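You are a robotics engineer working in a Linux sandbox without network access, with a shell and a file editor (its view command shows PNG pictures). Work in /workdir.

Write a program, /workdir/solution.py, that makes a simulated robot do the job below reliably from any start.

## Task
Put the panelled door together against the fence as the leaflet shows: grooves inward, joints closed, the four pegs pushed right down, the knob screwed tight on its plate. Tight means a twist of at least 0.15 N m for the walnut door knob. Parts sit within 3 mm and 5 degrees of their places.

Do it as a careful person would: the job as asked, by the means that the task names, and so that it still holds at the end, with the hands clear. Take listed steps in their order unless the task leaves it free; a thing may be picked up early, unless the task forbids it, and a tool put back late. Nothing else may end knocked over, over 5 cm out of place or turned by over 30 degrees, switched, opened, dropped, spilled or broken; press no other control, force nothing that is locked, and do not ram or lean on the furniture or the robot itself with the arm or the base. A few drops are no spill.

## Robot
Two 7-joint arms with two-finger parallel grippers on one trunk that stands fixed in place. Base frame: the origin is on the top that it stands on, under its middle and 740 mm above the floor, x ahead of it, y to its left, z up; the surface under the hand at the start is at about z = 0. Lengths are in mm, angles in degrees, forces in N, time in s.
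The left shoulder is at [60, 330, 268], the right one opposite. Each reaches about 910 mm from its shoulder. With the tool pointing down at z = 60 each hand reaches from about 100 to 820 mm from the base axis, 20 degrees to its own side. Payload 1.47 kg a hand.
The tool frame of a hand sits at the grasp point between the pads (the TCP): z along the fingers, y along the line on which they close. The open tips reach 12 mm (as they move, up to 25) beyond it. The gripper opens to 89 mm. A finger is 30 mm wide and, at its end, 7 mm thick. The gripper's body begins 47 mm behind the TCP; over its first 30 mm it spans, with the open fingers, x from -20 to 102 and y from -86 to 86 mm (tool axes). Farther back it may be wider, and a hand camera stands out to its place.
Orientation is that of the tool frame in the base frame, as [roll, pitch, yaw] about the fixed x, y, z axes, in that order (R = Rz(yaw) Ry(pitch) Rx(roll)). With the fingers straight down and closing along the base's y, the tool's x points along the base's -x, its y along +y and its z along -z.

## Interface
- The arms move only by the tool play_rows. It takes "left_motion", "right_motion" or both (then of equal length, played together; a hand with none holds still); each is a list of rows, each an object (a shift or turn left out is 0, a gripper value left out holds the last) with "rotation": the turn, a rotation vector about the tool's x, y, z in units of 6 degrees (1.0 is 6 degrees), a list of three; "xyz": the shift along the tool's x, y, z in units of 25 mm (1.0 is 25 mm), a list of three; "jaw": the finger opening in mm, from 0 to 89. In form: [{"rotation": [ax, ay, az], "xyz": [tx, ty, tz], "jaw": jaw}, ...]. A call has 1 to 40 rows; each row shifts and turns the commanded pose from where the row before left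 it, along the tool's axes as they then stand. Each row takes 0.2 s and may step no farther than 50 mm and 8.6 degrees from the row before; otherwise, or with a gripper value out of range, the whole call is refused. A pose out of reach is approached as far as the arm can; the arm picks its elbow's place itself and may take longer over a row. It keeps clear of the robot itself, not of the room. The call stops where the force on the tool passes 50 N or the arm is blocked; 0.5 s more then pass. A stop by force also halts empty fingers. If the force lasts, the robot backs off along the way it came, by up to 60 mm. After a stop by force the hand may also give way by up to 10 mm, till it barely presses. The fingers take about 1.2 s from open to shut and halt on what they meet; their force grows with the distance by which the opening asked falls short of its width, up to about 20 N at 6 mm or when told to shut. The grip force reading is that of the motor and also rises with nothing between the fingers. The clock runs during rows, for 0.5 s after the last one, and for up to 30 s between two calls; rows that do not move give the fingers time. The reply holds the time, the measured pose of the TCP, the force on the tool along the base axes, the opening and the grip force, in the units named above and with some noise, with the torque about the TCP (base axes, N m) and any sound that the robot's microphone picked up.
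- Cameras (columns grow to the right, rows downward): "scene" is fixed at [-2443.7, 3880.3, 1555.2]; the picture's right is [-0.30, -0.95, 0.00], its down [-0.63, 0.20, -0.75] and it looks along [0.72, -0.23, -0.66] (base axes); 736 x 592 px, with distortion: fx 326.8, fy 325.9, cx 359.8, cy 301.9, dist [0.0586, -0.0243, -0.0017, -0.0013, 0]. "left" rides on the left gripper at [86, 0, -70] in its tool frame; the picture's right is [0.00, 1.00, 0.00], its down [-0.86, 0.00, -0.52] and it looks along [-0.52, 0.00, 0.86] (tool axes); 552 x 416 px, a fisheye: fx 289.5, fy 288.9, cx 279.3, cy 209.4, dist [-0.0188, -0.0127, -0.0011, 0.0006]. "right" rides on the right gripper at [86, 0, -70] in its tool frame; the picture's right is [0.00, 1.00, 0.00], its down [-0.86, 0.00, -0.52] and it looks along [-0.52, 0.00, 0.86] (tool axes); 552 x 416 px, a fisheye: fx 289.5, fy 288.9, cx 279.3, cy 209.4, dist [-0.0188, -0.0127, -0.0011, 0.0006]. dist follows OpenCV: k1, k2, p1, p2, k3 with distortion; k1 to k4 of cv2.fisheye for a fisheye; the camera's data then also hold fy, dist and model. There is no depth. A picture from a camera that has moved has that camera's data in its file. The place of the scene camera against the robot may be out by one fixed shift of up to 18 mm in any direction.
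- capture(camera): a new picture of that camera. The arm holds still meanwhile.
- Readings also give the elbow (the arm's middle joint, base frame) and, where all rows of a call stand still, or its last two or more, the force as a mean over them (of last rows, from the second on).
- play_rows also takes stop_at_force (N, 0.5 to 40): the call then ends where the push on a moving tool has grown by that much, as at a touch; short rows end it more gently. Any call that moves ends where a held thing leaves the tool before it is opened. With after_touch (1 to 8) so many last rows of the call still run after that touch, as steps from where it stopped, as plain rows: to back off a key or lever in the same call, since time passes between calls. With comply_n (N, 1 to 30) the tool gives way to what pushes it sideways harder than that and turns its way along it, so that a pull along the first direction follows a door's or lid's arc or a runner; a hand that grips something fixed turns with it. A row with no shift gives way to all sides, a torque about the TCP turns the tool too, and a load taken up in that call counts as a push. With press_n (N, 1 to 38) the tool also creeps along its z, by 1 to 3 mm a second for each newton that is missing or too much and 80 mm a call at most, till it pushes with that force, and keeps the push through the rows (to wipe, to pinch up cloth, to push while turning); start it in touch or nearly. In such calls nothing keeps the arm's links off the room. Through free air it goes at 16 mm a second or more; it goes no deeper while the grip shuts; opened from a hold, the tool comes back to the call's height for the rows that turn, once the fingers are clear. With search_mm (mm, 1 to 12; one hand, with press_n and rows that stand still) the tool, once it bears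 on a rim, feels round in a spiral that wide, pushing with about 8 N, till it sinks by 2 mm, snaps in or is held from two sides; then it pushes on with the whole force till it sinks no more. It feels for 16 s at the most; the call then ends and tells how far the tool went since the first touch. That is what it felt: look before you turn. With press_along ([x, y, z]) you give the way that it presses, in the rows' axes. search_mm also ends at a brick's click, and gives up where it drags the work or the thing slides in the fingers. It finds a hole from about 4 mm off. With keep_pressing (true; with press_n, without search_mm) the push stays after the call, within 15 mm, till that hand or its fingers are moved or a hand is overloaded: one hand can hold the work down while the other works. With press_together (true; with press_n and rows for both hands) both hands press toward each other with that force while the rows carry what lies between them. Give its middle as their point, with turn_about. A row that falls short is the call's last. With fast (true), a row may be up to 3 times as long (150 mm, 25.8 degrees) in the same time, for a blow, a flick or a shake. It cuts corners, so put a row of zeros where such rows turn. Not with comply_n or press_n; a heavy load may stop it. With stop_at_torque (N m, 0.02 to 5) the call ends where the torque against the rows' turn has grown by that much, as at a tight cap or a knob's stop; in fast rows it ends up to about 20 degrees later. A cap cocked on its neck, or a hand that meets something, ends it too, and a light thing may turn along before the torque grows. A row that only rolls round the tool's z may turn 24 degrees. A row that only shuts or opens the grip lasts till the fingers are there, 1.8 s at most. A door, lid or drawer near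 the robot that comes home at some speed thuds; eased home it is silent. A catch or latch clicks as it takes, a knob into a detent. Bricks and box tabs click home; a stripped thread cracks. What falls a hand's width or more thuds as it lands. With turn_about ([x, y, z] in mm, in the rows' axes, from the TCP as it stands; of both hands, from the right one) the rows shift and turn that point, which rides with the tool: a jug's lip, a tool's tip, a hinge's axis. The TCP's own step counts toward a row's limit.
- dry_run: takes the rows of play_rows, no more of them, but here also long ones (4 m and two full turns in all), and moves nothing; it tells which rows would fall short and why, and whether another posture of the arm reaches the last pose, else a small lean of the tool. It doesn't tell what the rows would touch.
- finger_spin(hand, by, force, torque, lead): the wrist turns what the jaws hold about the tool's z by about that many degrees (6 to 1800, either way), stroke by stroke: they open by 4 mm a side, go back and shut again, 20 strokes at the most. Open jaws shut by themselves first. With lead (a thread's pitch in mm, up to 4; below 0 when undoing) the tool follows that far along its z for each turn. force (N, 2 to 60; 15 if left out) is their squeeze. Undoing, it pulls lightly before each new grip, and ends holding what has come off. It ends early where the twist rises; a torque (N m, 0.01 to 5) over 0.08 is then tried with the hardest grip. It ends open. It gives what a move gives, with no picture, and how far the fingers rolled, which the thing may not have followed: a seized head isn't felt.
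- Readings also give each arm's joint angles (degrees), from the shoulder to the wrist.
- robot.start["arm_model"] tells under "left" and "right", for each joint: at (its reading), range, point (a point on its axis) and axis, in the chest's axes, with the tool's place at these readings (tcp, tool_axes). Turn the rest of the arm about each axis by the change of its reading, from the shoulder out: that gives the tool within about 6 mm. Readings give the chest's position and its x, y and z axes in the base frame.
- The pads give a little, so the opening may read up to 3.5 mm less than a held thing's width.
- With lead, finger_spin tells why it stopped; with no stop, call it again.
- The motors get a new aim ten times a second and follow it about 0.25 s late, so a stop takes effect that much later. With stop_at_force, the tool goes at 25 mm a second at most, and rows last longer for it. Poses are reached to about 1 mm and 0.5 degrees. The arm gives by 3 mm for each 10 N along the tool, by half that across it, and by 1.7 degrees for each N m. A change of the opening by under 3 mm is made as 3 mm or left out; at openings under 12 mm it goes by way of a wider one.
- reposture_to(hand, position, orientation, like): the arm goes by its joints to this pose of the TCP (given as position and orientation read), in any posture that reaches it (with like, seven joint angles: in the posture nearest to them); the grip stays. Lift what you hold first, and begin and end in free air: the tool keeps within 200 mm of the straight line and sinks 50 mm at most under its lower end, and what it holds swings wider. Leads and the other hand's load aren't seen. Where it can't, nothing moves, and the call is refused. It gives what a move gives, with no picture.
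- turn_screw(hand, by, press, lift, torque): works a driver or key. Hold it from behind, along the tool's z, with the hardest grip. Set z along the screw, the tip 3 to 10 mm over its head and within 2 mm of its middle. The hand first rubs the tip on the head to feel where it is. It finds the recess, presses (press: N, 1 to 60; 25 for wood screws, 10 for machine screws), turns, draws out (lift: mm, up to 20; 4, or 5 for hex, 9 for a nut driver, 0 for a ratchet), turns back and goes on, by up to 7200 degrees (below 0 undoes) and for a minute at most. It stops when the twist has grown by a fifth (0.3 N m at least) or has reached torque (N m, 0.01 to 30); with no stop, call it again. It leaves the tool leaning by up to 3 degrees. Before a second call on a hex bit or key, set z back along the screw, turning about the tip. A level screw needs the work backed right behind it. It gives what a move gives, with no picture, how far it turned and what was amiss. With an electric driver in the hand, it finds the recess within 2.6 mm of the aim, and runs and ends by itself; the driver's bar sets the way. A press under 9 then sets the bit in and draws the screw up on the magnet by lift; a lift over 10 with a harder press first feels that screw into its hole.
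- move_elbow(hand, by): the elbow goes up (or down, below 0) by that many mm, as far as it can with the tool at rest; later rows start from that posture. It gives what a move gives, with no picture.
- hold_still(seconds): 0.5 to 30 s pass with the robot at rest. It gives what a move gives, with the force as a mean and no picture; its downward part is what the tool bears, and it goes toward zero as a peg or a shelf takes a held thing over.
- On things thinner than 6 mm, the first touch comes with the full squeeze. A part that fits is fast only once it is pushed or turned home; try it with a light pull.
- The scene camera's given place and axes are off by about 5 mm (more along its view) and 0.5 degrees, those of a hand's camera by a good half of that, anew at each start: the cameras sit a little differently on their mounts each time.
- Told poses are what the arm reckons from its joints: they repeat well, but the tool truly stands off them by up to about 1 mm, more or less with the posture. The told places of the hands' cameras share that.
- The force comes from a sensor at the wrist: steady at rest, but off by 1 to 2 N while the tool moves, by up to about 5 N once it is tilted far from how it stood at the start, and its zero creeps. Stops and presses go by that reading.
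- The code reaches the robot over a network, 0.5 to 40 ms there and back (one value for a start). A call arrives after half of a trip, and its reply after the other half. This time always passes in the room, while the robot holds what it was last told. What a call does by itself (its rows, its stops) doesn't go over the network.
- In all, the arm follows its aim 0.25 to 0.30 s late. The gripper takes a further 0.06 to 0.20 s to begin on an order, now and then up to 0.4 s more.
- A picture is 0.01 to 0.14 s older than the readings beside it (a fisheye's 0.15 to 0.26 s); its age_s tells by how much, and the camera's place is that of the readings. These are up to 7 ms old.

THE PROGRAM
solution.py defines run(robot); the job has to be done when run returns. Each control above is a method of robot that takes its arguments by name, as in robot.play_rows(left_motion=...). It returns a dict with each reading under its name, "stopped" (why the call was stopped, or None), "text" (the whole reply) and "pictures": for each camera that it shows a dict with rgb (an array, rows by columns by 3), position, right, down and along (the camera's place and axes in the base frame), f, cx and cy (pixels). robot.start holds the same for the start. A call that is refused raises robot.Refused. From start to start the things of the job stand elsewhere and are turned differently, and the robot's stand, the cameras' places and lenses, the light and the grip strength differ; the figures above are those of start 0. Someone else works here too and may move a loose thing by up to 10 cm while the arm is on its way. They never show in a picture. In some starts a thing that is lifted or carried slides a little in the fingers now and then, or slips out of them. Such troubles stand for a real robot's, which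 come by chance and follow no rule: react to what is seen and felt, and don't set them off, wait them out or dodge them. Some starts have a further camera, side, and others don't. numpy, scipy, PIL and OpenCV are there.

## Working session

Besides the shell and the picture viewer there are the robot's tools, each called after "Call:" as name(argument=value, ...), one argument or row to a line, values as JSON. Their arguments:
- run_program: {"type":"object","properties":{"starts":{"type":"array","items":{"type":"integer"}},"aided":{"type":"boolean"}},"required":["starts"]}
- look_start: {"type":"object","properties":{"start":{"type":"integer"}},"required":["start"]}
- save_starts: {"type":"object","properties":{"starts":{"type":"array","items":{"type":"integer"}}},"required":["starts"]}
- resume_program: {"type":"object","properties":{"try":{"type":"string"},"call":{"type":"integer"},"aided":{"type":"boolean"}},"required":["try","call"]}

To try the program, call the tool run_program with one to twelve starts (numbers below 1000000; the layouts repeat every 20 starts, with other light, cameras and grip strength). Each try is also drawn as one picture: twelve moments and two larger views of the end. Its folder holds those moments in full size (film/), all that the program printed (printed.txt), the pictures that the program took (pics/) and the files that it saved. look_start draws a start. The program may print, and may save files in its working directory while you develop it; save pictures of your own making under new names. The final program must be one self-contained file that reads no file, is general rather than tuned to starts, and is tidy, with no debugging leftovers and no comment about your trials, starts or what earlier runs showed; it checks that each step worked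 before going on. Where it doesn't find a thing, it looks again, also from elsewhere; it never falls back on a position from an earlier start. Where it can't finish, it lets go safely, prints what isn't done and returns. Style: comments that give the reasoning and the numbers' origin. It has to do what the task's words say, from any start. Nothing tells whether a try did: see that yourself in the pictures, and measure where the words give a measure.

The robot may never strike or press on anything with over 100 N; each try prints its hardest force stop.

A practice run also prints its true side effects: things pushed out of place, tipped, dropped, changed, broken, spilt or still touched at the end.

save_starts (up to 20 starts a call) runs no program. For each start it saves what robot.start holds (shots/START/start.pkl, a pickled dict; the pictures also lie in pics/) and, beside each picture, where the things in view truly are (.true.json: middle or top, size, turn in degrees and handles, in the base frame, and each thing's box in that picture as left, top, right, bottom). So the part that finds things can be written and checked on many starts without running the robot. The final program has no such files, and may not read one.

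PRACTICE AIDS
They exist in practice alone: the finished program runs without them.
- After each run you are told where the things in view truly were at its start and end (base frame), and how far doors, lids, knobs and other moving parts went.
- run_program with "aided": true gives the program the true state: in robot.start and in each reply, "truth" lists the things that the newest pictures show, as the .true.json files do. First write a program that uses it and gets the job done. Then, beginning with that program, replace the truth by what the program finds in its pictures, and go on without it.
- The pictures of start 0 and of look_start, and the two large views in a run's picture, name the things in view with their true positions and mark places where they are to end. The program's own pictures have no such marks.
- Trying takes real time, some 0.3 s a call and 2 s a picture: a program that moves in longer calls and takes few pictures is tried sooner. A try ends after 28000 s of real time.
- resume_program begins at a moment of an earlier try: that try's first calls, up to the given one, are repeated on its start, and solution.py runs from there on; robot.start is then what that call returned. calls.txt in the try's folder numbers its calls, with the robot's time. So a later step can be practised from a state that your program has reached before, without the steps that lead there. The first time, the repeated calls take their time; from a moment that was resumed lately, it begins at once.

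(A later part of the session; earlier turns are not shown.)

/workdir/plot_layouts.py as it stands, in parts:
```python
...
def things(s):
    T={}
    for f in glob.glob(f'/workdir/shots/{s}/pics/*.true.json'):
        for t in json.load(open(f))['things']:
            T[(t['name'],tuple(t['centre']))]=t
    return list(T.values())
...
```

View /workdir/v/a.png

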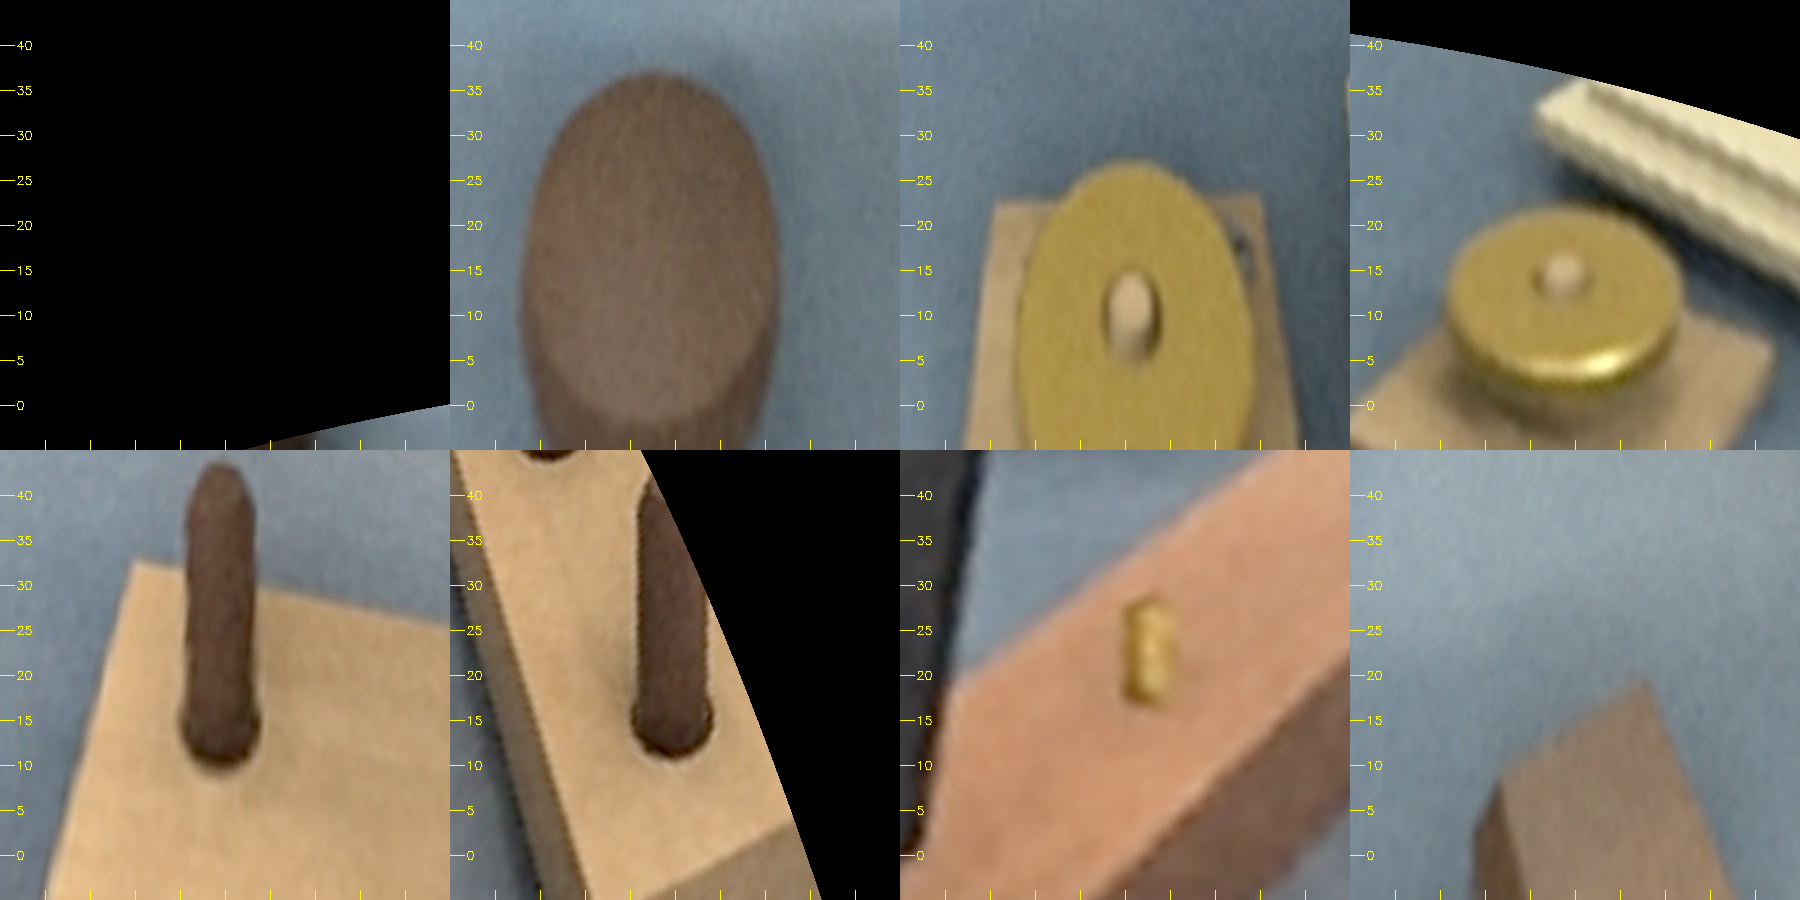

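```bash
mkdir -p /workdir/src; cd /workdir; cat > src/a_shapes.py <<'E'
"""Puts the panelled door together against the fence, in the leaflet's order.

The hand cameras survey the table and are calibrated on its fixed things. Each
part is laid down just short of its place, measured again, and slid home on
the table, which keeps tongues and grooves level with each other. The right arm
does the joinery; the left one hands over what lies beyond the right one's reach.

Units are mm, degrees and N. A thing's pose is [x, y, yaw] in the base frame.
"""
import itertools
import math
from collections import namedtuple

import cv2
import numpy as np
from scipy.spatial.transform import Rotation


class Retry(Exception):
    """The table is not as expected: look it over again and repeat the step."""


class GiveUp(Exception):
    """The job cannot be finished."""


def wrap(angle, period=360.0):
    return (angle + period / 2) % period - period / 2


def turn_z(yaw):
    c, s = math.cos(math.radians(yaw)), math.sin(math.radians(yaw))
    return np.array([[c, -s, 0.0], [s, c, 0.0], [0.0, 0.0, 1.0]])


def compose(frame, local):
    """The pose that `local` has when it is given in the axes of `frame`."""
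    x, y, _ = turn_z(frame[2]) @ [local[0], local[1], 0.0]
    return np.array([frame[0] + x, frame[1] + y, frame[2] + local[2]])


def relative(frame, pose):
    """The inverse of compose: `pose` in the axes of `frame`."""
    x, y, _ = turn_z(-frame[2]) @ [pose[0] - frame[0], pose[1] - frame[1], 0.0]
    return np.array([x, y, wrap(pose[2] - frame[2])])


def lattice(*axes):
    return np.stack(np.meshgrid(*axes, indexing="ij"), -1).reshape(-1, len(axes)).astype(float)


def spaced(low, high, step):
    return np.linspace(low, high, int(math.ceil((high - low) / step)) + 1)


# --------------------------------------------------------------------------
# The things, as boxes and upright cylinders. Sizes were measured by fitting
# these shapes to close pictures. x runs along a part, +y toward its groove.
# --------------------------------------------------------------------------

# Typical colours of lit top faces; side faces are about half as bright.
COLOURS = {"table": (70, 95, 118), "cherry": (165, 108, 76), "fence": (115, 78, 52),
           "maple": (215, 203, 150), "beech": (180, 145, 95), "brass": (165, 130, 45),
           "walnut": (75, 52, 42), "hole": (35, 25, 22), "steel": (120, 125, 130),
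           "paper": (200, 200, 190)}
STUFF = {name: i for i, name in enumerate(COLOURS)}
PALETTE = np.array(list(COLOURS.values()), float)

# `edged` says that the rim of the solid's top face is sharp enough to measure.
Solid = namedtuple("Solid", "stuff round low high edged")


def box(stuff, length, width, z0, z1, x=0.0, y=0.0, edged=True):
    return Solid(STUFF[stuff], False, np.array([x - length / 2, y - width / 2, z0]),
                 np.array([x + length / 2, y + width / 2, z1]), edged)


def disc(stuff, diameter, z0, z1, x=0.0, y=0.0, edged=True):
    return box(stuff, diameter, diameter, z0, z1, x, y, edged)._replace(round=True)


def mark(stuff, diameter, z, x=0.0, y=0.0):
    return disc(stuff, diameter, z - 0.01, z + 0.01, x, y)


THICK = 18.0
PEG_HOLES = [(-113.0, 4.0), (113.0, 4.0)]
PEG_SEATS = [(x, y) for x in (-22.0, 22.0) for y in (-22.0, 22.0)]
STILE = [box("cherry", 262, 36, 0, THICK)] + [mark("hole", 8.2, THICK, *at) for at in PEG_HOLES]
SHAPES = {
    # The fence's origin is the middle of its inner face; +x points into it.
    "fence": [box("fence", 27, 304, 0, 14, x=13.5)]
    + [box("fence", 30, 18, 0, 14, x=-15, y=y) for y in (-143, 143)]
    + [mark("steel", 7.5, 14, 13.5, y) for y in (-120, 0, 120)],
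    "peg block": [box("beech", 72, 72, 0, 16), mark("steel", 7.5, 16)],
    "plate stand": [box("beech", 36, 36, 0, 3, edged=False)],
    # The leaflet is a tent, 193 deep and 265 high, given as a stair that encloses it.
    "leaflet": [box("paper", 193 * (1 - z / 265), 420, z, z + 16.6, edged=False)
                for z in np.arange(0, 265, 16.6)],
    "hinge stile": STILE,
    "knob stile": STILE + [disc("brass", 6, THICK, 28.5, edged=False)],
    "end rail": [box("cherry", 108, 36, 0, THICK), box("cherry", 159, 24, 6, 12)]
    + [mark("hole", 9, 12, x) for x in (-68, 68)],
    "narrow rail": [box("cherry", 108, 26, 0, THICK), box("cherry", 117, 14, 6, 11.5, edged=False)],
    "panel": [box("maple", 116.4, 54.6, 6.5, 11.5), box("maple", 104, 42, 0, THICK, edged=False)],
    "plate": [disc("brass", 26, 0, 4)],
    "knob": [disc("walnut", 28, 17, 22), disc("walnut", 20, 0, 27, edged=False)],
    "peg": [disc("walnut", 8, 0, 38, edged=False)],
}


def rim_points(solids):
    """Points along the measurable rims, about 2 mm apart, and their tangents."""
    points, tangents = [], []
    for solid in solids:
        if not solid.edged:
            continue
        middle, half = (solid.low + solid.high) / 2, (solid.high - solid.low) / 2
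        middle[2] = solid.high[2]
        if solid.round:
            for a in np.linspace(0, 2 * math.pi, int(4.5 * half[0]), endpoint=False):
                points.append(middle + half[0] * np.array([math.cos(a), math.sin(a), 0]))
                tangents.append([-math.sin(a), math.cos(a), 0])
            continue
        for along, side in itertools.product((0, 1), (-1, 1)):
            for s in spaced(2.5 - half[along], half[along] - 2.5, 2.2):
                point = middle.copy()
                point[along] += s
                point[1 - along] += side * half[1 - along]
                points.append(point)
                tangents.append(np.eye(3)[along])
    return np.reshape(points, (-1, 3)), np.reshape(tangents, (-1, 3))


RIMS = {kind: rim_points(solids) for kind, solids in SHAPES.items()}


class Thing:
    def __init__(self, kind, pose, z=0.0, loose=False):
        self.kind, self.pose, self.z, self.loose = kind, np.array(pose, float), z, loose
        self.solids = SHAPES[kind]
        self.low = np.min([s.low for s in self.solids], axis=0)
        self.high = np.max([s.high for s in self.solids], axis=0)
        self.radius = float(np.hypot(*np.maximum(self.high, -self.low)[:2]))

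    @property
    def origin(self):
        return np.array([self.pose[0], self.pose[1], self.z])

    def to_base(self, points):
        return np.asarray(points, float) @ turn_z(self.pose[2]).T + self.origin

    def at(self, pose):
        return Thing(self.kind, pose, self.z, self.loose)


def cast(things, eye, rays):
    """What each ray meets first: (multiple of the ray, stuff, whether a top face)."""
    depth = eye[2] / np.maximum(-rays[:, 2], 1e-9)
    stuff, top = np.zeros(len(rays), int), np.ones(len(rays), bool)
    for thing in things:
        axes = turn_z(thing.pose[2])
        start, way = (eye - thing.origin) @ axes, rays @ axes + 1e-9
        for solid in thing.solids:
            a, b = (solid.low - start) / way, (solid.high - start) / way
            enter, leave = np.minimum(a, b), np.maximum(a, b)
            if solid.round:
                centre = ((solid.low + solid.high) / 2 - start)[:2]
                radius, flat = (solid.high[0] - solid.low[0]) / 2, (way[:, :2] ** 2).sum(1)
                middle = way[:, :2] @ centre / flat
                square = middle ** 2 - (centre @ centre - radius ** 2) / flat
                half = np.where(square > 0, np.sqrt(np.abs(square)), -1.0)
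                enter[:, :2], leave[:, :2] = (middle - half)[:, None], (middle + half)[:, None]
            t = enter.max(1)
            hit = (t > 0) & (t < leave.min(1)) & (t < depth)
            depth[hit], stuff[hit], top[hit] = t[hit], solid.stuff, enter[hit].argmax(1) == 2
    return depth, stuff, top


# --------------------------------------------------------------------------
# The hand. Its pose is [x, y, z, yaw, tilt about x, tilt about y]: at yaw 0 it
# points down, closes along y and has its camera on the robot's side.
# --------------------------------------------------------------------------

OPEN = 89.0
CAMERA_MOUNT = np.array([86.0, 0.0, -70.0])


def hand_pose(flat, z, tilt=(0.0, 0.0)):
    return np.array([flat[0], flat[1], z, flat[2], tilt[0], tilt[1]], float)


def hand_axes(pose):
    upright = turn_z(pose[3]) * [-1.0, 1.0, -1.0]
    if not (pose[4] or pose[5]):
        return upright
    return Rotation.from_rotvec([pose[4], pose[5], 0.0], degrees=True).as_matrix() @ upright


def tip_depth(opening):
    """How far the fingertips reach past the TCP. They swing on 55 mm links;
    touching the table gave 12.3 mm when open and 25.2 mm at an opening of 19."""
    return 25.2 - 55 + math.sqrt(55 ** 2 - (opening / 2 - 9.5) ** 2)


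E
cat > src/b_view.py <<'E'
# --------------------------------------------------------------------------
# Seeing
# --------------------------------------------------------------------------

class View:
    """One fisheye picture. `error` is its camera's mounting error (three shifts
    and three turns in the camera's axes), shared by all views of that camera."""

    def __init__(self, picture, error, tool, opening):
        self.picture, self.error, self.f = picture, error, picture["f"]
        self.told_eye = np.array(picture["position"], float)
        self.told_axes = Rotation.from_matrix([picture[k] for k in ("right", "down", "along")]).as_matrix()
        self.rgb = picture["rgb"].astype(np.float32)
        self.rgb[self.hidden(tool, opening)] = np.nan
        some = self.rgb[::4, ::4].reshape(-1, 3)
        bluish = some[some[:, 2] > 1.2 * some[:, 0] + 5]
        self.table_colour = np.median(bluish, axis=0) if len(bluish) > 200 else PALETTE[0]

    @property
    def eye(self):
        return self.told_eye + self.error[:3] @ self.told_axes

    @property
    def axes(self):
        return Rotation.from_rotvec(self.error[3:], degrees=True).as_matrix() @ self.told_axes

    def project(self, points):
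        x, y, z = np.moveaxis((points - self.eye) @ self.axes.T, -1, 0)
        r = np.hypot(x, y)
        angle = np.minimum(np.arctan2(r, z), 1.5)
        scale = angle * np.polyval([*self.picture["dist"][::-1], 1.0], angle ** 2) / np.maximum(r, 1e-9)
        return np.stack([self.picture["cx"] + self.f * x * scale,
                         self.picture["cy"] + self.picture["fy"] * y * scale], -1)

    def hidden(self, tool, opening):
        """Pixels that show the gripper or lie outside the image circle."""
        rows, columns = np.indices(self.rgb.shape[:2])
        radius = np.hypot(columns - self.picture["cx"], rows - self.picture["cy"])
        mask = ((radius > 0.94 * self.f) | (rows > self.picture["cy"] + 0.5 * self.f)).astype(np.uint8)
        slack = 1.0 if self.error.any() else 4.5  # for the mounting error while it is unknown
        tip, inner = tip_depth(opening), opening / 2 - slack
        finger = ((-15 - slack, 15 + slack), (inner, inner + 11 + 2 * slack), (tip - 40, tip + slack))
        links = ((-18, 16 + slack), (inner - 3, inner + 42), (-55, tip - 33 + slack))
        for (xs, ys, zs), side in itertools.product((finger, links), (-1, 1)):
            corners = (lattice(xs, ys, zs) * [1, side, 1]) @ hand_axes(tool).T + tool[:3]
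            cv2.fillConvexPoly(mask, cv2.convexHull(self.project(corners).round().astype(np.int32)), 1)
        return mask > 0

    def colours(self, points):
        """The picture's colours at points of the base frame; NaN where it has none."""
        pixels = self.project(points).astype(np.float32)
        grid = pixels if pixels.ndim == 3 else pixels[None]
        found = cv2.remap(self.rgb, grid, None, cv2.INTER_LINEAR, borderValue=(np.nan,) * 3)
        return found.reshape(points.shape)


E
cat > src/d_arm.py <<'E'
# --------------------------------------------------------------------------
# Moving
# --------------------------------------------------------------------------

# Link lengths from the arm model: shoulder to elbow, elbow to wrist (with the
# angles by which their offsets bend them), wrist to tool axis, wrist to TCP.
UPPER_ARM, FOREARM, UPPER_BEND, FOREARM_BEND, WRIST_OFFSET, HAND_LENGTH = 297.7, 351.2, 10.16, 12.75, 76.0, 247.0


class Arm:
    def __init__(self, robot, side):
        self.robot, self.side, self.reading = robot, side, robot.start
        model = robot.start["arm_model"][side]
        self.shoulder = np.add(model["point"][1], robot.start["chest position"])
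        self.handed = np.sign(model["axis"][0][2])  # the left arm's joints count the other way
        self.camera_error = np.zeros(6)
        self.jaw = OPEN
        self.pose = np.zeros(6)
        self.pose = self.measured()
        roll = self.handed * self.read("joint angles")[6]
        self.pose[3] += 360 * round((self.roll(self.pose) - roll) / 360)

    def read(self, name):
        return self.reading[f"{self.side}_{name}"]

    def measured(self):
        axes = Rotation.from_euler("xyz", self.read("orientation"), degrees=True).as_matrix()
        tilt = np.degrees(np.arcsin(np.cross(axes[:, 2], [0.0, 0.0, 1.0])[:2] * -1)) * -1
        flat = Rotation.from_rotvec([*-tilt, 0.0], degrees=True).as_matrix() @ axes
        yaw = math.degrees(math.atan2(-flat[1, 0], -flat[0, 0]))
        return np.array([*self.read("position"), self.pose[3] + wrap(yaw - self.pose[3]), *tilt])

    def bearing(self, pose):
        return math.degrees(math.atan2(pose[1] - self.shoulder[1], pose[0] - self.shoulder[0]))

    def roll(self, pose):
        """The last joint's angle: 0 with the camera on the side away from the shoulder."""
        return self.bearing(pose) + 180 - pose[3]

    def unwound(self, pose):
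        """The same pose with its yaw counted so that the last joint is within its range."""
        pose = np.array(pose, float)
        pose[3] += 360 * round(self.roll(pose) / 360)
        return pose

    def play(self, rows, **options):
        self.reading = self.robot.play_rows(**{f"{self.side}_motion": rows}, **options)
        return self.reading["stopped"]

    def move(self, *goals, step=45.0, jaw=None, touch=None, rest=0):
        """Goes through the goals in straight lines. Returns why it stopped short, or None."""
        poses = [self.pose]
        for goal in goals:
            change = goal - poses[-1]
            count = math.ceil(max(np.linalg.norm(change[:3]) / step,
                                  (abs(change[3]) + np.linalg.norm(change[4:])) / 8.4, 1e-6))
            poses += list(np.linspace(poses[-1], goal, count + 1)[1:])
        poses += [poses[-1]] * rest
        self.jaw = self.jaw if jaw is None else jaw
        for first in range(0, len(poses) - 1, 40):
            batch, rows = poses[first:first + 41], []
            for a, b in zip(batch, batch[1:]):
                axes = hand_axes(a)
                turn = Rotation.from_matrix(axes.T @ hand_axes(b)).as_rotvec(degrees=True)
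                rows.append({"xyz": ((b - a)[:3] @ axes / 25).tolist(), "rotation": (turn / 6).tolist()})
            if jaw is not None:
                rows[0]["jaw"] = float(jaw)
            stopped = self.play(rows, **({"stop_at_force": float(touch)} if touch else {}))
            self.pose = batch[-1].copy()
            if stopped:
                now, line = self.measured(), batch[-1] - batch[0]
                on_line = "row's line" in stopped and np.any(line[:3])
                share = (now - batch[0])[:3] @ line[:3] / (line[:3] @ line[:3]) if on_line else 0.0
                self.pose = batch[0] + share * line if on_line else now
                return stopped
        return None

    def set_jaw(self, opening):
        """Opens or shuts, waits for the fingers and returns the opening reached."""
        self.jaw = opening
        self.play([{"jaw": float(opening)}])
        return self.read("opening")

    def look(self):
        picture = self.robot.capture(camera=self.side)["pictures"][self.side]
        return View(picture, self.camera_error, self.measured(), self.read("opening"))


E
cat > dev/log.py <<'E'
import pickle, time
np.set_printoptions(precision=2,suppress=True,linewidth=200)
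class Spy:
    """wraps the robot: logs every call and keeps pictures"""
    def __init__(s,robot,start=None):
        s._r=robot; s.Refused=robot.Refused; s.start=start or robot.start; s.pics=[]; s.n=0; s.last=dict(robot.start); s.f=open('log.txt','w'); s.tag=''; s.truth=None
    def log(s,*a): print(*a,file=s.f,flush=True)
    def __getattr__(s,name):
        fn=getattr(s._r,name)
        def call(**k):
            r=fn(**k); s.n+=1
            if r.get('truth'): s.truth=r['truth']
            if name=='capture':
                h=k['camera']; p=dict(r['pictures'][h]); p.update(hand=h,n=s.n,tag=s.tag,truth=r.get('truth'),reading={a:b for a,b in s.last.items() if a.startswith(h)})
                s.pics.append(p); s.log(f"#{s.n} capture {h} -> pic {len(s.pics)-1}")
            elif name!='dry_run':
                s.last=r; h=k.get('hand') or ('left' if 'left_motion' in k else 'right')
                o={a:b for a,b in k.items() if 'motion' not in a and a not in('hand','like','position','orientation')}
                extra={a:b for a,b in r.items() if not a.startswith(('left','right','chest')) and a not in('text','clock','stopped','truth','pictures')}
                g=lambda n:r[h+'_'+n]
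                s.log(f"#{s.n} {name[:4]} {h[0]} {o or ''} t{r['clock']} p{g('position')} o{g('orientation')} F{g('force')} T{g('torque')} w{g('opening')} g{g('finger_force')} J{[int(x) for x in g('joint angles')]} e{[int(x) for x in g('elbow')]} {(r['stopped'] or '')[:150]} {extra or ''}")
            return r
        return call
    def save(s): pickle.dump(s.pics,open('pics.pkl','wb'))
E
cat > dev/e5.py <<'E'
def run(robot):
    spy=Spy(robot); L,R=Arm(spy,'left'),Arm(spy,'right'); t0=time.time()
    def go(a,x,y,z,yaw,look=True):
        a.move(a.unwound(hand_pose((x,y,yaw),z)),rest=2); spy.log('   err',a.measured()-a.pose)
        if look: a.look()
    for a in(L,R):
        p=a.pose.copy(); p[2]=max(p[2],320); p[0]=min(p[0],430); a.move(p)
    p=L.pose.copy(); p[1]=max(p[1],250); L.move(p)
    go(L,430,380,320,70); go(L,400,330,320,180); go(L,400,130,320,170) if False else None
    go(L,310,380,430,180,False)
    go(R,400,-150,320,180); go(R,400,-400,320,190); go(R,430,-400,320,290); go(R,400,50,320,180); go(R,330,-100,320,100)
    T={t['name']:t for t in robot.start['truth']}
    fx,fy=T['brass knob plate']['centre'][0]+65,T['brass knob plate']['centre'][1]+400
    for yaw in(100,180,260,310): go(R,fx-125,fy,130,yaw)
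    go(R,fx-125,fy,130,180,False)
    if abs(fy-40)<1:
        go(R,fx-100,fy-30,70,180)
        for d in [(0.3,0,0)]*4+[(0,0.3,0)]*4+[(0,0,-.3)]*3:
            R.move(R.pose+np.r_[d,0,0,0],rest=2); spy.log('   err',R.measured()-R.pose, R.pose); R.look()
    go(R,310,-330,430,180,False)
    bx,by=fx-10,fy+375
    go(L,bx-60,by-40,320,180)
    for yaw in(60,130,200,270): go(L,bx-30,by,130,yaw)
    spy.save(); print('real',time.time()-t0)
E
python3 - <<'E'
s=open('/workdir/src/d_arm.py').read()
s=s.replace("tilt = np.degrees(np.arcsin(np.cross(axes[:, 2], [0.0, 0.0, 1.0])[:2] * -1)) * -1","tilt = np.degrees(np.arcsin([axes[1, 2], -axes[0, 2]]))")
open('/workdir/src/d_arm.py','w').write(s)
E
cat src/a_shapes.py src/b_view.py src/d_arm.py dev/log.py dev/e5.py > solution.py; python3 - <<'E'
import sys; sys.path.insert(0,'/workdir')
from solution import *
import types
d=pickle.load(open('/workdir/shots/0/start.pkl','rb'))
a=Arm(types.SimpleNamespace(start=d),'right'); print(a.pose,a.roll(a.pose))
p=np.array([1,2,3,40,20,-10.]); a.reading=dict(right_position=p[:3],right_orientation=Rotation.from_matrix(hand_axes(p)).as_euler('xyz',degrees=True)); print(a.measured())
for s in (0,12,15): 
    d=pickle.load(open(f'/workdir/shots/{s}/start.pkl','rb'))
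    for h in('left','right'): a=Arm(types.SimpleNamespace(start=d),h); print(a.pose,a.roll(a.pose))
E
```

```text
[ 489.1 -107.8  256.6  360.    -0.     0. ] -152.61816005057503
[  1.     2.     3.   400.03  19.89  -9.8 ]
[454.8 368.4 257.9 360.   -0.   -0. ] -174.4432341741317
[ 489.1 -107.8  256.6  360.    -0.     0. ] -152.61816005057503
[463.2   8.2 342.5  -0.1  -0.    0. ] 141.5147865481097
[ 246.9 -684.   310.9    0.     0.1    0. ] 117.83921910752522
[538.6 351.1 244.8 360.    0.   -0.1] -177.4875886150237
[382.8 -84.4 307.1 360.   -0.   -0. ] -142.74581921701636
```

Call:
run_program(
  starts=[0,3,6,17],
  aided=true,
)

```text
start 0: the program ran to its end; ended at 80 s after 62 calls; force stops 0; side effects: none; picture: runs/007_start0/film.png
truly, at the start (base frame, mm): hinge stile middle [349.0, 282.0, 9.0], turned -10.0 degrees; knob stile middle [137.0, 156.0, 14.0], turned -160.0 degrees; end rail middle [183.0, 472.0, 9.0], turned -140.0 degrees; narrow rail middle [490.0, -368.0, 9.0], turned 108.0 degrees; end rail middle [575.0, 480.0, 9.0], turned 53.0 degrees; narrow rail middle [376.0, 63.0, 9.0], turned 4.0 degrees; maple panel middle [184.0, -112.0, 9.0], turned 27.0 degrees; maple panel middle [192.0, -272.0, 9.0], turned -144.0 degrees; maple panel middle [341.0, -458.0, 9.0], turned -18.0 degrees; walnut peg middle [408.0, 437.0, 23.0], turned -90.0 degrees; walnut peg middle [452.0, 437.0, 23.0], turned -90.0 degrees; walnut peg middle [408.0, 393.0, 23.0], turned -90.0 degrees; walnut peg middle [452.0, 393.0, 23.0], turned -90.0 degrees; brass knob plate middle [375.0, -360.0, 12.0], turned -90.0 degrees; walnut door knob middle [288.0, -202.0, 14.0], turned -89.0 degrees; door leaflet middle [583.0, 0.0, 133.0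], turned -90.0 degrees
truly, at the end (base frame, mm): hinge stile middle [349.0, 282.0, 9.0], turned -10.0 degrees; knob stile middle [137.0, 156.0, 14.0], turned -160.0 degrees; end rail middle [183.0, 472.0, 9.0], turned -140.0 degrees; narrow rail middle [490.0, -368.0, 9.0], turned 108.0 degrees; end rail middle [575.0, 480.0, 9.0], turned 53.0 degrees; narrow rail middle [376.0, 63.0, 9.0], turned 4.0 degrees; maple panel middle [184.0, -112.0, 9.0], turned 27.0 degrees; maple panel middle [192.0, -272.0, 9.0], turned -144.0 degrees; maple panel middle [341.0, -458.0, 9.0], turned -18.0 degrees; walnut peg middle [408.0, 437.0, 23.0], turned -90.0 degrees; walnut peg middle [452.0, 437.0, 23.0], turned -90.0 degrees; walnut peg middle [408.0, 393.0, 23.0], turned -90.0 degrees; walnut peg middle [452.0, 393.0, 23.0], turned -90.0 degrees; brass knob plate middle [375.0, -360.0, 12.0], turned -90.0 degrees; walnut door knob middle [288.0, -202.0, 14.0], turned -89.0 degrees; narrow plane iron middle [300.0, 800.0, 17.0], turned -90.0 degrees
real 115.00048637390137

start 3: the program ran to its end; ended at 61 s after 38 calls; force stops 0; side effects: none; picture: runs/007_start3/film.png
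truly, at the start (base frame, mm): hinge stile middle [273.0, 269.0, 9.0], turned 177.0 degrees; knob stile middle [413.0, 72.0, 14.0], turned -1.0 degrees; end rail middle [409.0, -9.0, 9.0], turned -175.0 degrees; narrow rail middle [363.0, -134.0, 9.0], turned -101.0 degrees; end rail middle [263.0, -190.0, 9.0], turned 55.0 degrees; narrow rail middle [340.0, -344.0, 9.0], turned 132.0 degrees; maple panel middle [260.0, -445.0, 9.0], turned -4.0 degrees; maple panel middle [293.0, -556.0, 9.0], turned -126.0 degrees; maple panel middle [368.0, -735.0, 9.0], turned 108.0 degrees; walnut peg middle [458.0, 187.0, 23.0], turned -90.0 degrees; walnut peg middle [502.0, 187.0, 23.0], turned -90.0 degrees; walnut peg middle [458.0, 143.0, 23.0], turned -90.0 degrees; walnut peg middle [502.0, 143.0, 23.0], turned -90.0 degrees; brass knob plate middle [425.0, -610.0, 12.0], turned -90.0 degrees; walnut door knob middle [424.0, -478.0, 14.0], turned -161.0 degrees; door leaflet middle [619.0, -336.0, 133.0], turned -91.0 degrees
truly, at the end (base frame, mm): hinge stile middle [273.0, 269.0, 9.0], turned 177.0 degrees; knob stile middle [413.0, 72.0, 14.0], turned -1.0 degrees; end rail middle [409.0, -9.0, 9.0], turned -175.0 degrees; narrow rail middle [363.0, -134.0, 9.0], turned -101.0 degrees; end rail middle [263.0, -190.0, 9.0], turned 55.0 degrees; narrow rail middle [340.0, -344.0, 9.0], turned 132.0 degrees; maple panel middle [260.0, -445.0, 9.0], turned -4.0 degrees; maple panel middle [293.0, -556.0, 9.0], turned -126.0 degrees; maple panel middle [368.0, -735.0, 9.0], turned 108.0 degrees; walnut peg middle [458.0, 187.0, 23.0], turned -90.0 degrees; walnut peg middle [502.0, 187.0, 23.0], turned -90.0 degrees; walnut peg middle [458.0, 143.0, 23.0],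 turned -90.0 degrees; walnut peg middle [502.0, 143.0, 23.0], turned -90.0 degrees; brass knob plate middle [425.0, -610.0, 12.0], turned -90.0 degrees; walnut door knob middle [424.0, -478.0, 14.0], turned -161.0 degrees; narrow plane iron middle [350.0, 550.0, 17.0], turned -90.0 degrees
real 78.38992381095886

start 6: the program ran to its end; ended at 61 s after 38 calls; force stops 0; side effects: none; picture: runs/007_start6/film.png
truly, at the start (base frame, mm): hinge stile middle [213.0, -86.0, 9.0], turned -5.0 degrees; knob stile middle [385.0, 124.0, 14.0], turned -1.0 degrees; end rail middle [278.0, 201.0, 9.0], turned 6.0 degrees; narrow rail middle [317.0, -177.0, 9.0], turned -20.0 degrees; end rail middle [392.0, 358.0, 9.0], turned 51.0 degrees; narrow rail middle [426.0, -299.0, 9.0], turned 78.0 degrees; maple panel middle [187.0, -293.0, 9.0], turned 0.0 degrees; maple panel middle [405.0, -469.0, 9.0], turned 2.0 degrees; maple panel middle [331.0, -673.0, 9.0], turned -74.0 degrees; walnut peg middle [458.0, 237.0, 23.0], turned -90.0 degrees; walnut peg middle [502.0, 237.0, 23.0], turned -90.0 degrees; walnut peg middle [458.0, 193.0, 23.0], turned -90.0 degrees; walnut peg middle [502.0, 193.0, 23.0], turned -90.0 degrees; brass knob plate middle [425.0, -560.0, 12.0], turned -90.0 degrees; walnut door knob middle [265.0, -361.0, 14.0], turned 167.0 degrees; door leaflet middle [628.0, -138.0, 133.0], turned -93.0 degrees
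truly, at the end (base frame, mm): hinge stile middle [213.0, -86.0, 9.0], turned -5.0 degrees; knob stile middle [385.0, 124.0, 14.0], turned -1.0 degrees; end rail middle [278.0, 201.0, 9.0], turned 6.0 degrees; narrow rail middle [317.0, -177.0, 9.0], turned -20.0 degrees; end rail middle [392.0, 358.0, 9.0], turned 51.0 degrees; narrow rail middle [426.0, -299.0, 9.0], turned 78.0 degrees; maple panel middle [187.0, -293.0, 9.0], turned 0.0 degrees; maple panel middle [405.0, -469.0, 9.0], turned 2.0 degrees; maple panel middle [331.0, -673.0, 9.0], turned -74.0 degrees; walnut peg middle [458.0, 237.0, 23.0], turned -90.0 degrees; walnut peg middle [502.0, 237.0, 23.0], turned -90.0 degrees; walnut peg middle [458.0, 193.0, 23.0], turned -90.0 degrees; walnut peg middle [502.0, 193.0, 23.0], turned -90.0 degrees; brass knob plate middle [425.0, -560.0, 12.0], turned -90.0 degrees; walnut door knob middle [265.0, -361.0, 14.0], turned 167.0 degrees; door leaflet middle [628.0, -138.0, 133.0], turned -93.0 degrees
real 79.1968879699707

start 17: the program ran to its end; ended at 62 s after 38 calls; force stops 0; side effects: none; picture: runs/007_start17/film.png
truly, at the start (base frame, mm): hinge stile middle [234.0, -12.0, 9.0], turned 4.0 degrees; knob stile middle [406.0, 75.0, 14.0], turned 1.0 degrees; end rail middle [257.0, -214.0, 9.0], turned 35.0 degrees; narrow rail middle [218.0, -96.0, 9.0], turned 169.0 degrees; end rail middle [268.0, 268.0, 9.0], turned -28.0 degrees; narrow rail middle [372.0, -716.0, 9.0], turned 153.0 degrees; maple panel middle [253.0, -333.0, 9.0], turned 15.0 degrees; maple panel middle [212.0, -476.0, 9.0], turned -164.0 degrees; maple panel middle [97.0, -648.0, 9.0], turned 32.0 degrees; walnut peg middle [358.0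, 187.0, 23.0], turned -90.0 degrees; walnut peg middle [402.0, 187.0, 23.0], turned -90.0 degrees; walnut peg middle [358.0, 143.0, 23.0], turned -90.0 degrees; walnut peg middle [402.0, 143.0, 23.0], turned -90.0 degrees; brass knob plate middle [325.0, -610.0, 12.0], turned -90.0 degrees; walnut door knob middle [322.0, -485.0, 14.0], turned 33.0 degrees; door leaflet middle [537.0, -241.0, 133.0], turned -90.0 degrees
truly, at the end (base frame, mm): hinge stile middle [234.0, -12.0, 9.0], turned 4.0 degrees; knob stile middle [406.0, 75.0, 14.0], turned 1.0 degrees; end rail middle [257.0, -214.0, 9.0], turned 35.0 degrees; narrow rail middle [218.0, -96.0, 9.0], turned 169.0 degrees; end rail middle [268.0, 268.0, 9.0], turned -28.0 degrees; narrow rail middle [372.0, -716.0, 9.0], turned 153.0 degrees; maple panel middle [253.0, -333.0, 9.0], turned 15.0 degrees; maple panel middle [212.0, -476.0, 9.0], turned -164.0 degrees; maple panel middle [97.0, -648.0, 9.0], turned 32.0 degrees; walnut peg middle [358.0, 187.0, 23.0], turned -90.0 degrees; walnut peg middle [402.0, 187.0, 23.0], turned -90.0 degrees; walnut peg middle [358.0, 143.0, 23.0], turned -90.0 degrees; walnut peg middle [402.0, 143.0, 23.0], turned -90.0 degrees; brass knob plate middle [325.0, -610.0, 12.0], turned -90.0 degrees; walnut door knob middle [322.0, -485.0, 14.0], turned 33.0 degrees; narrow plane iron middle [250.0, 550.0, 17.0], turned -90.0 degrees
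real 83.8026180267334
```

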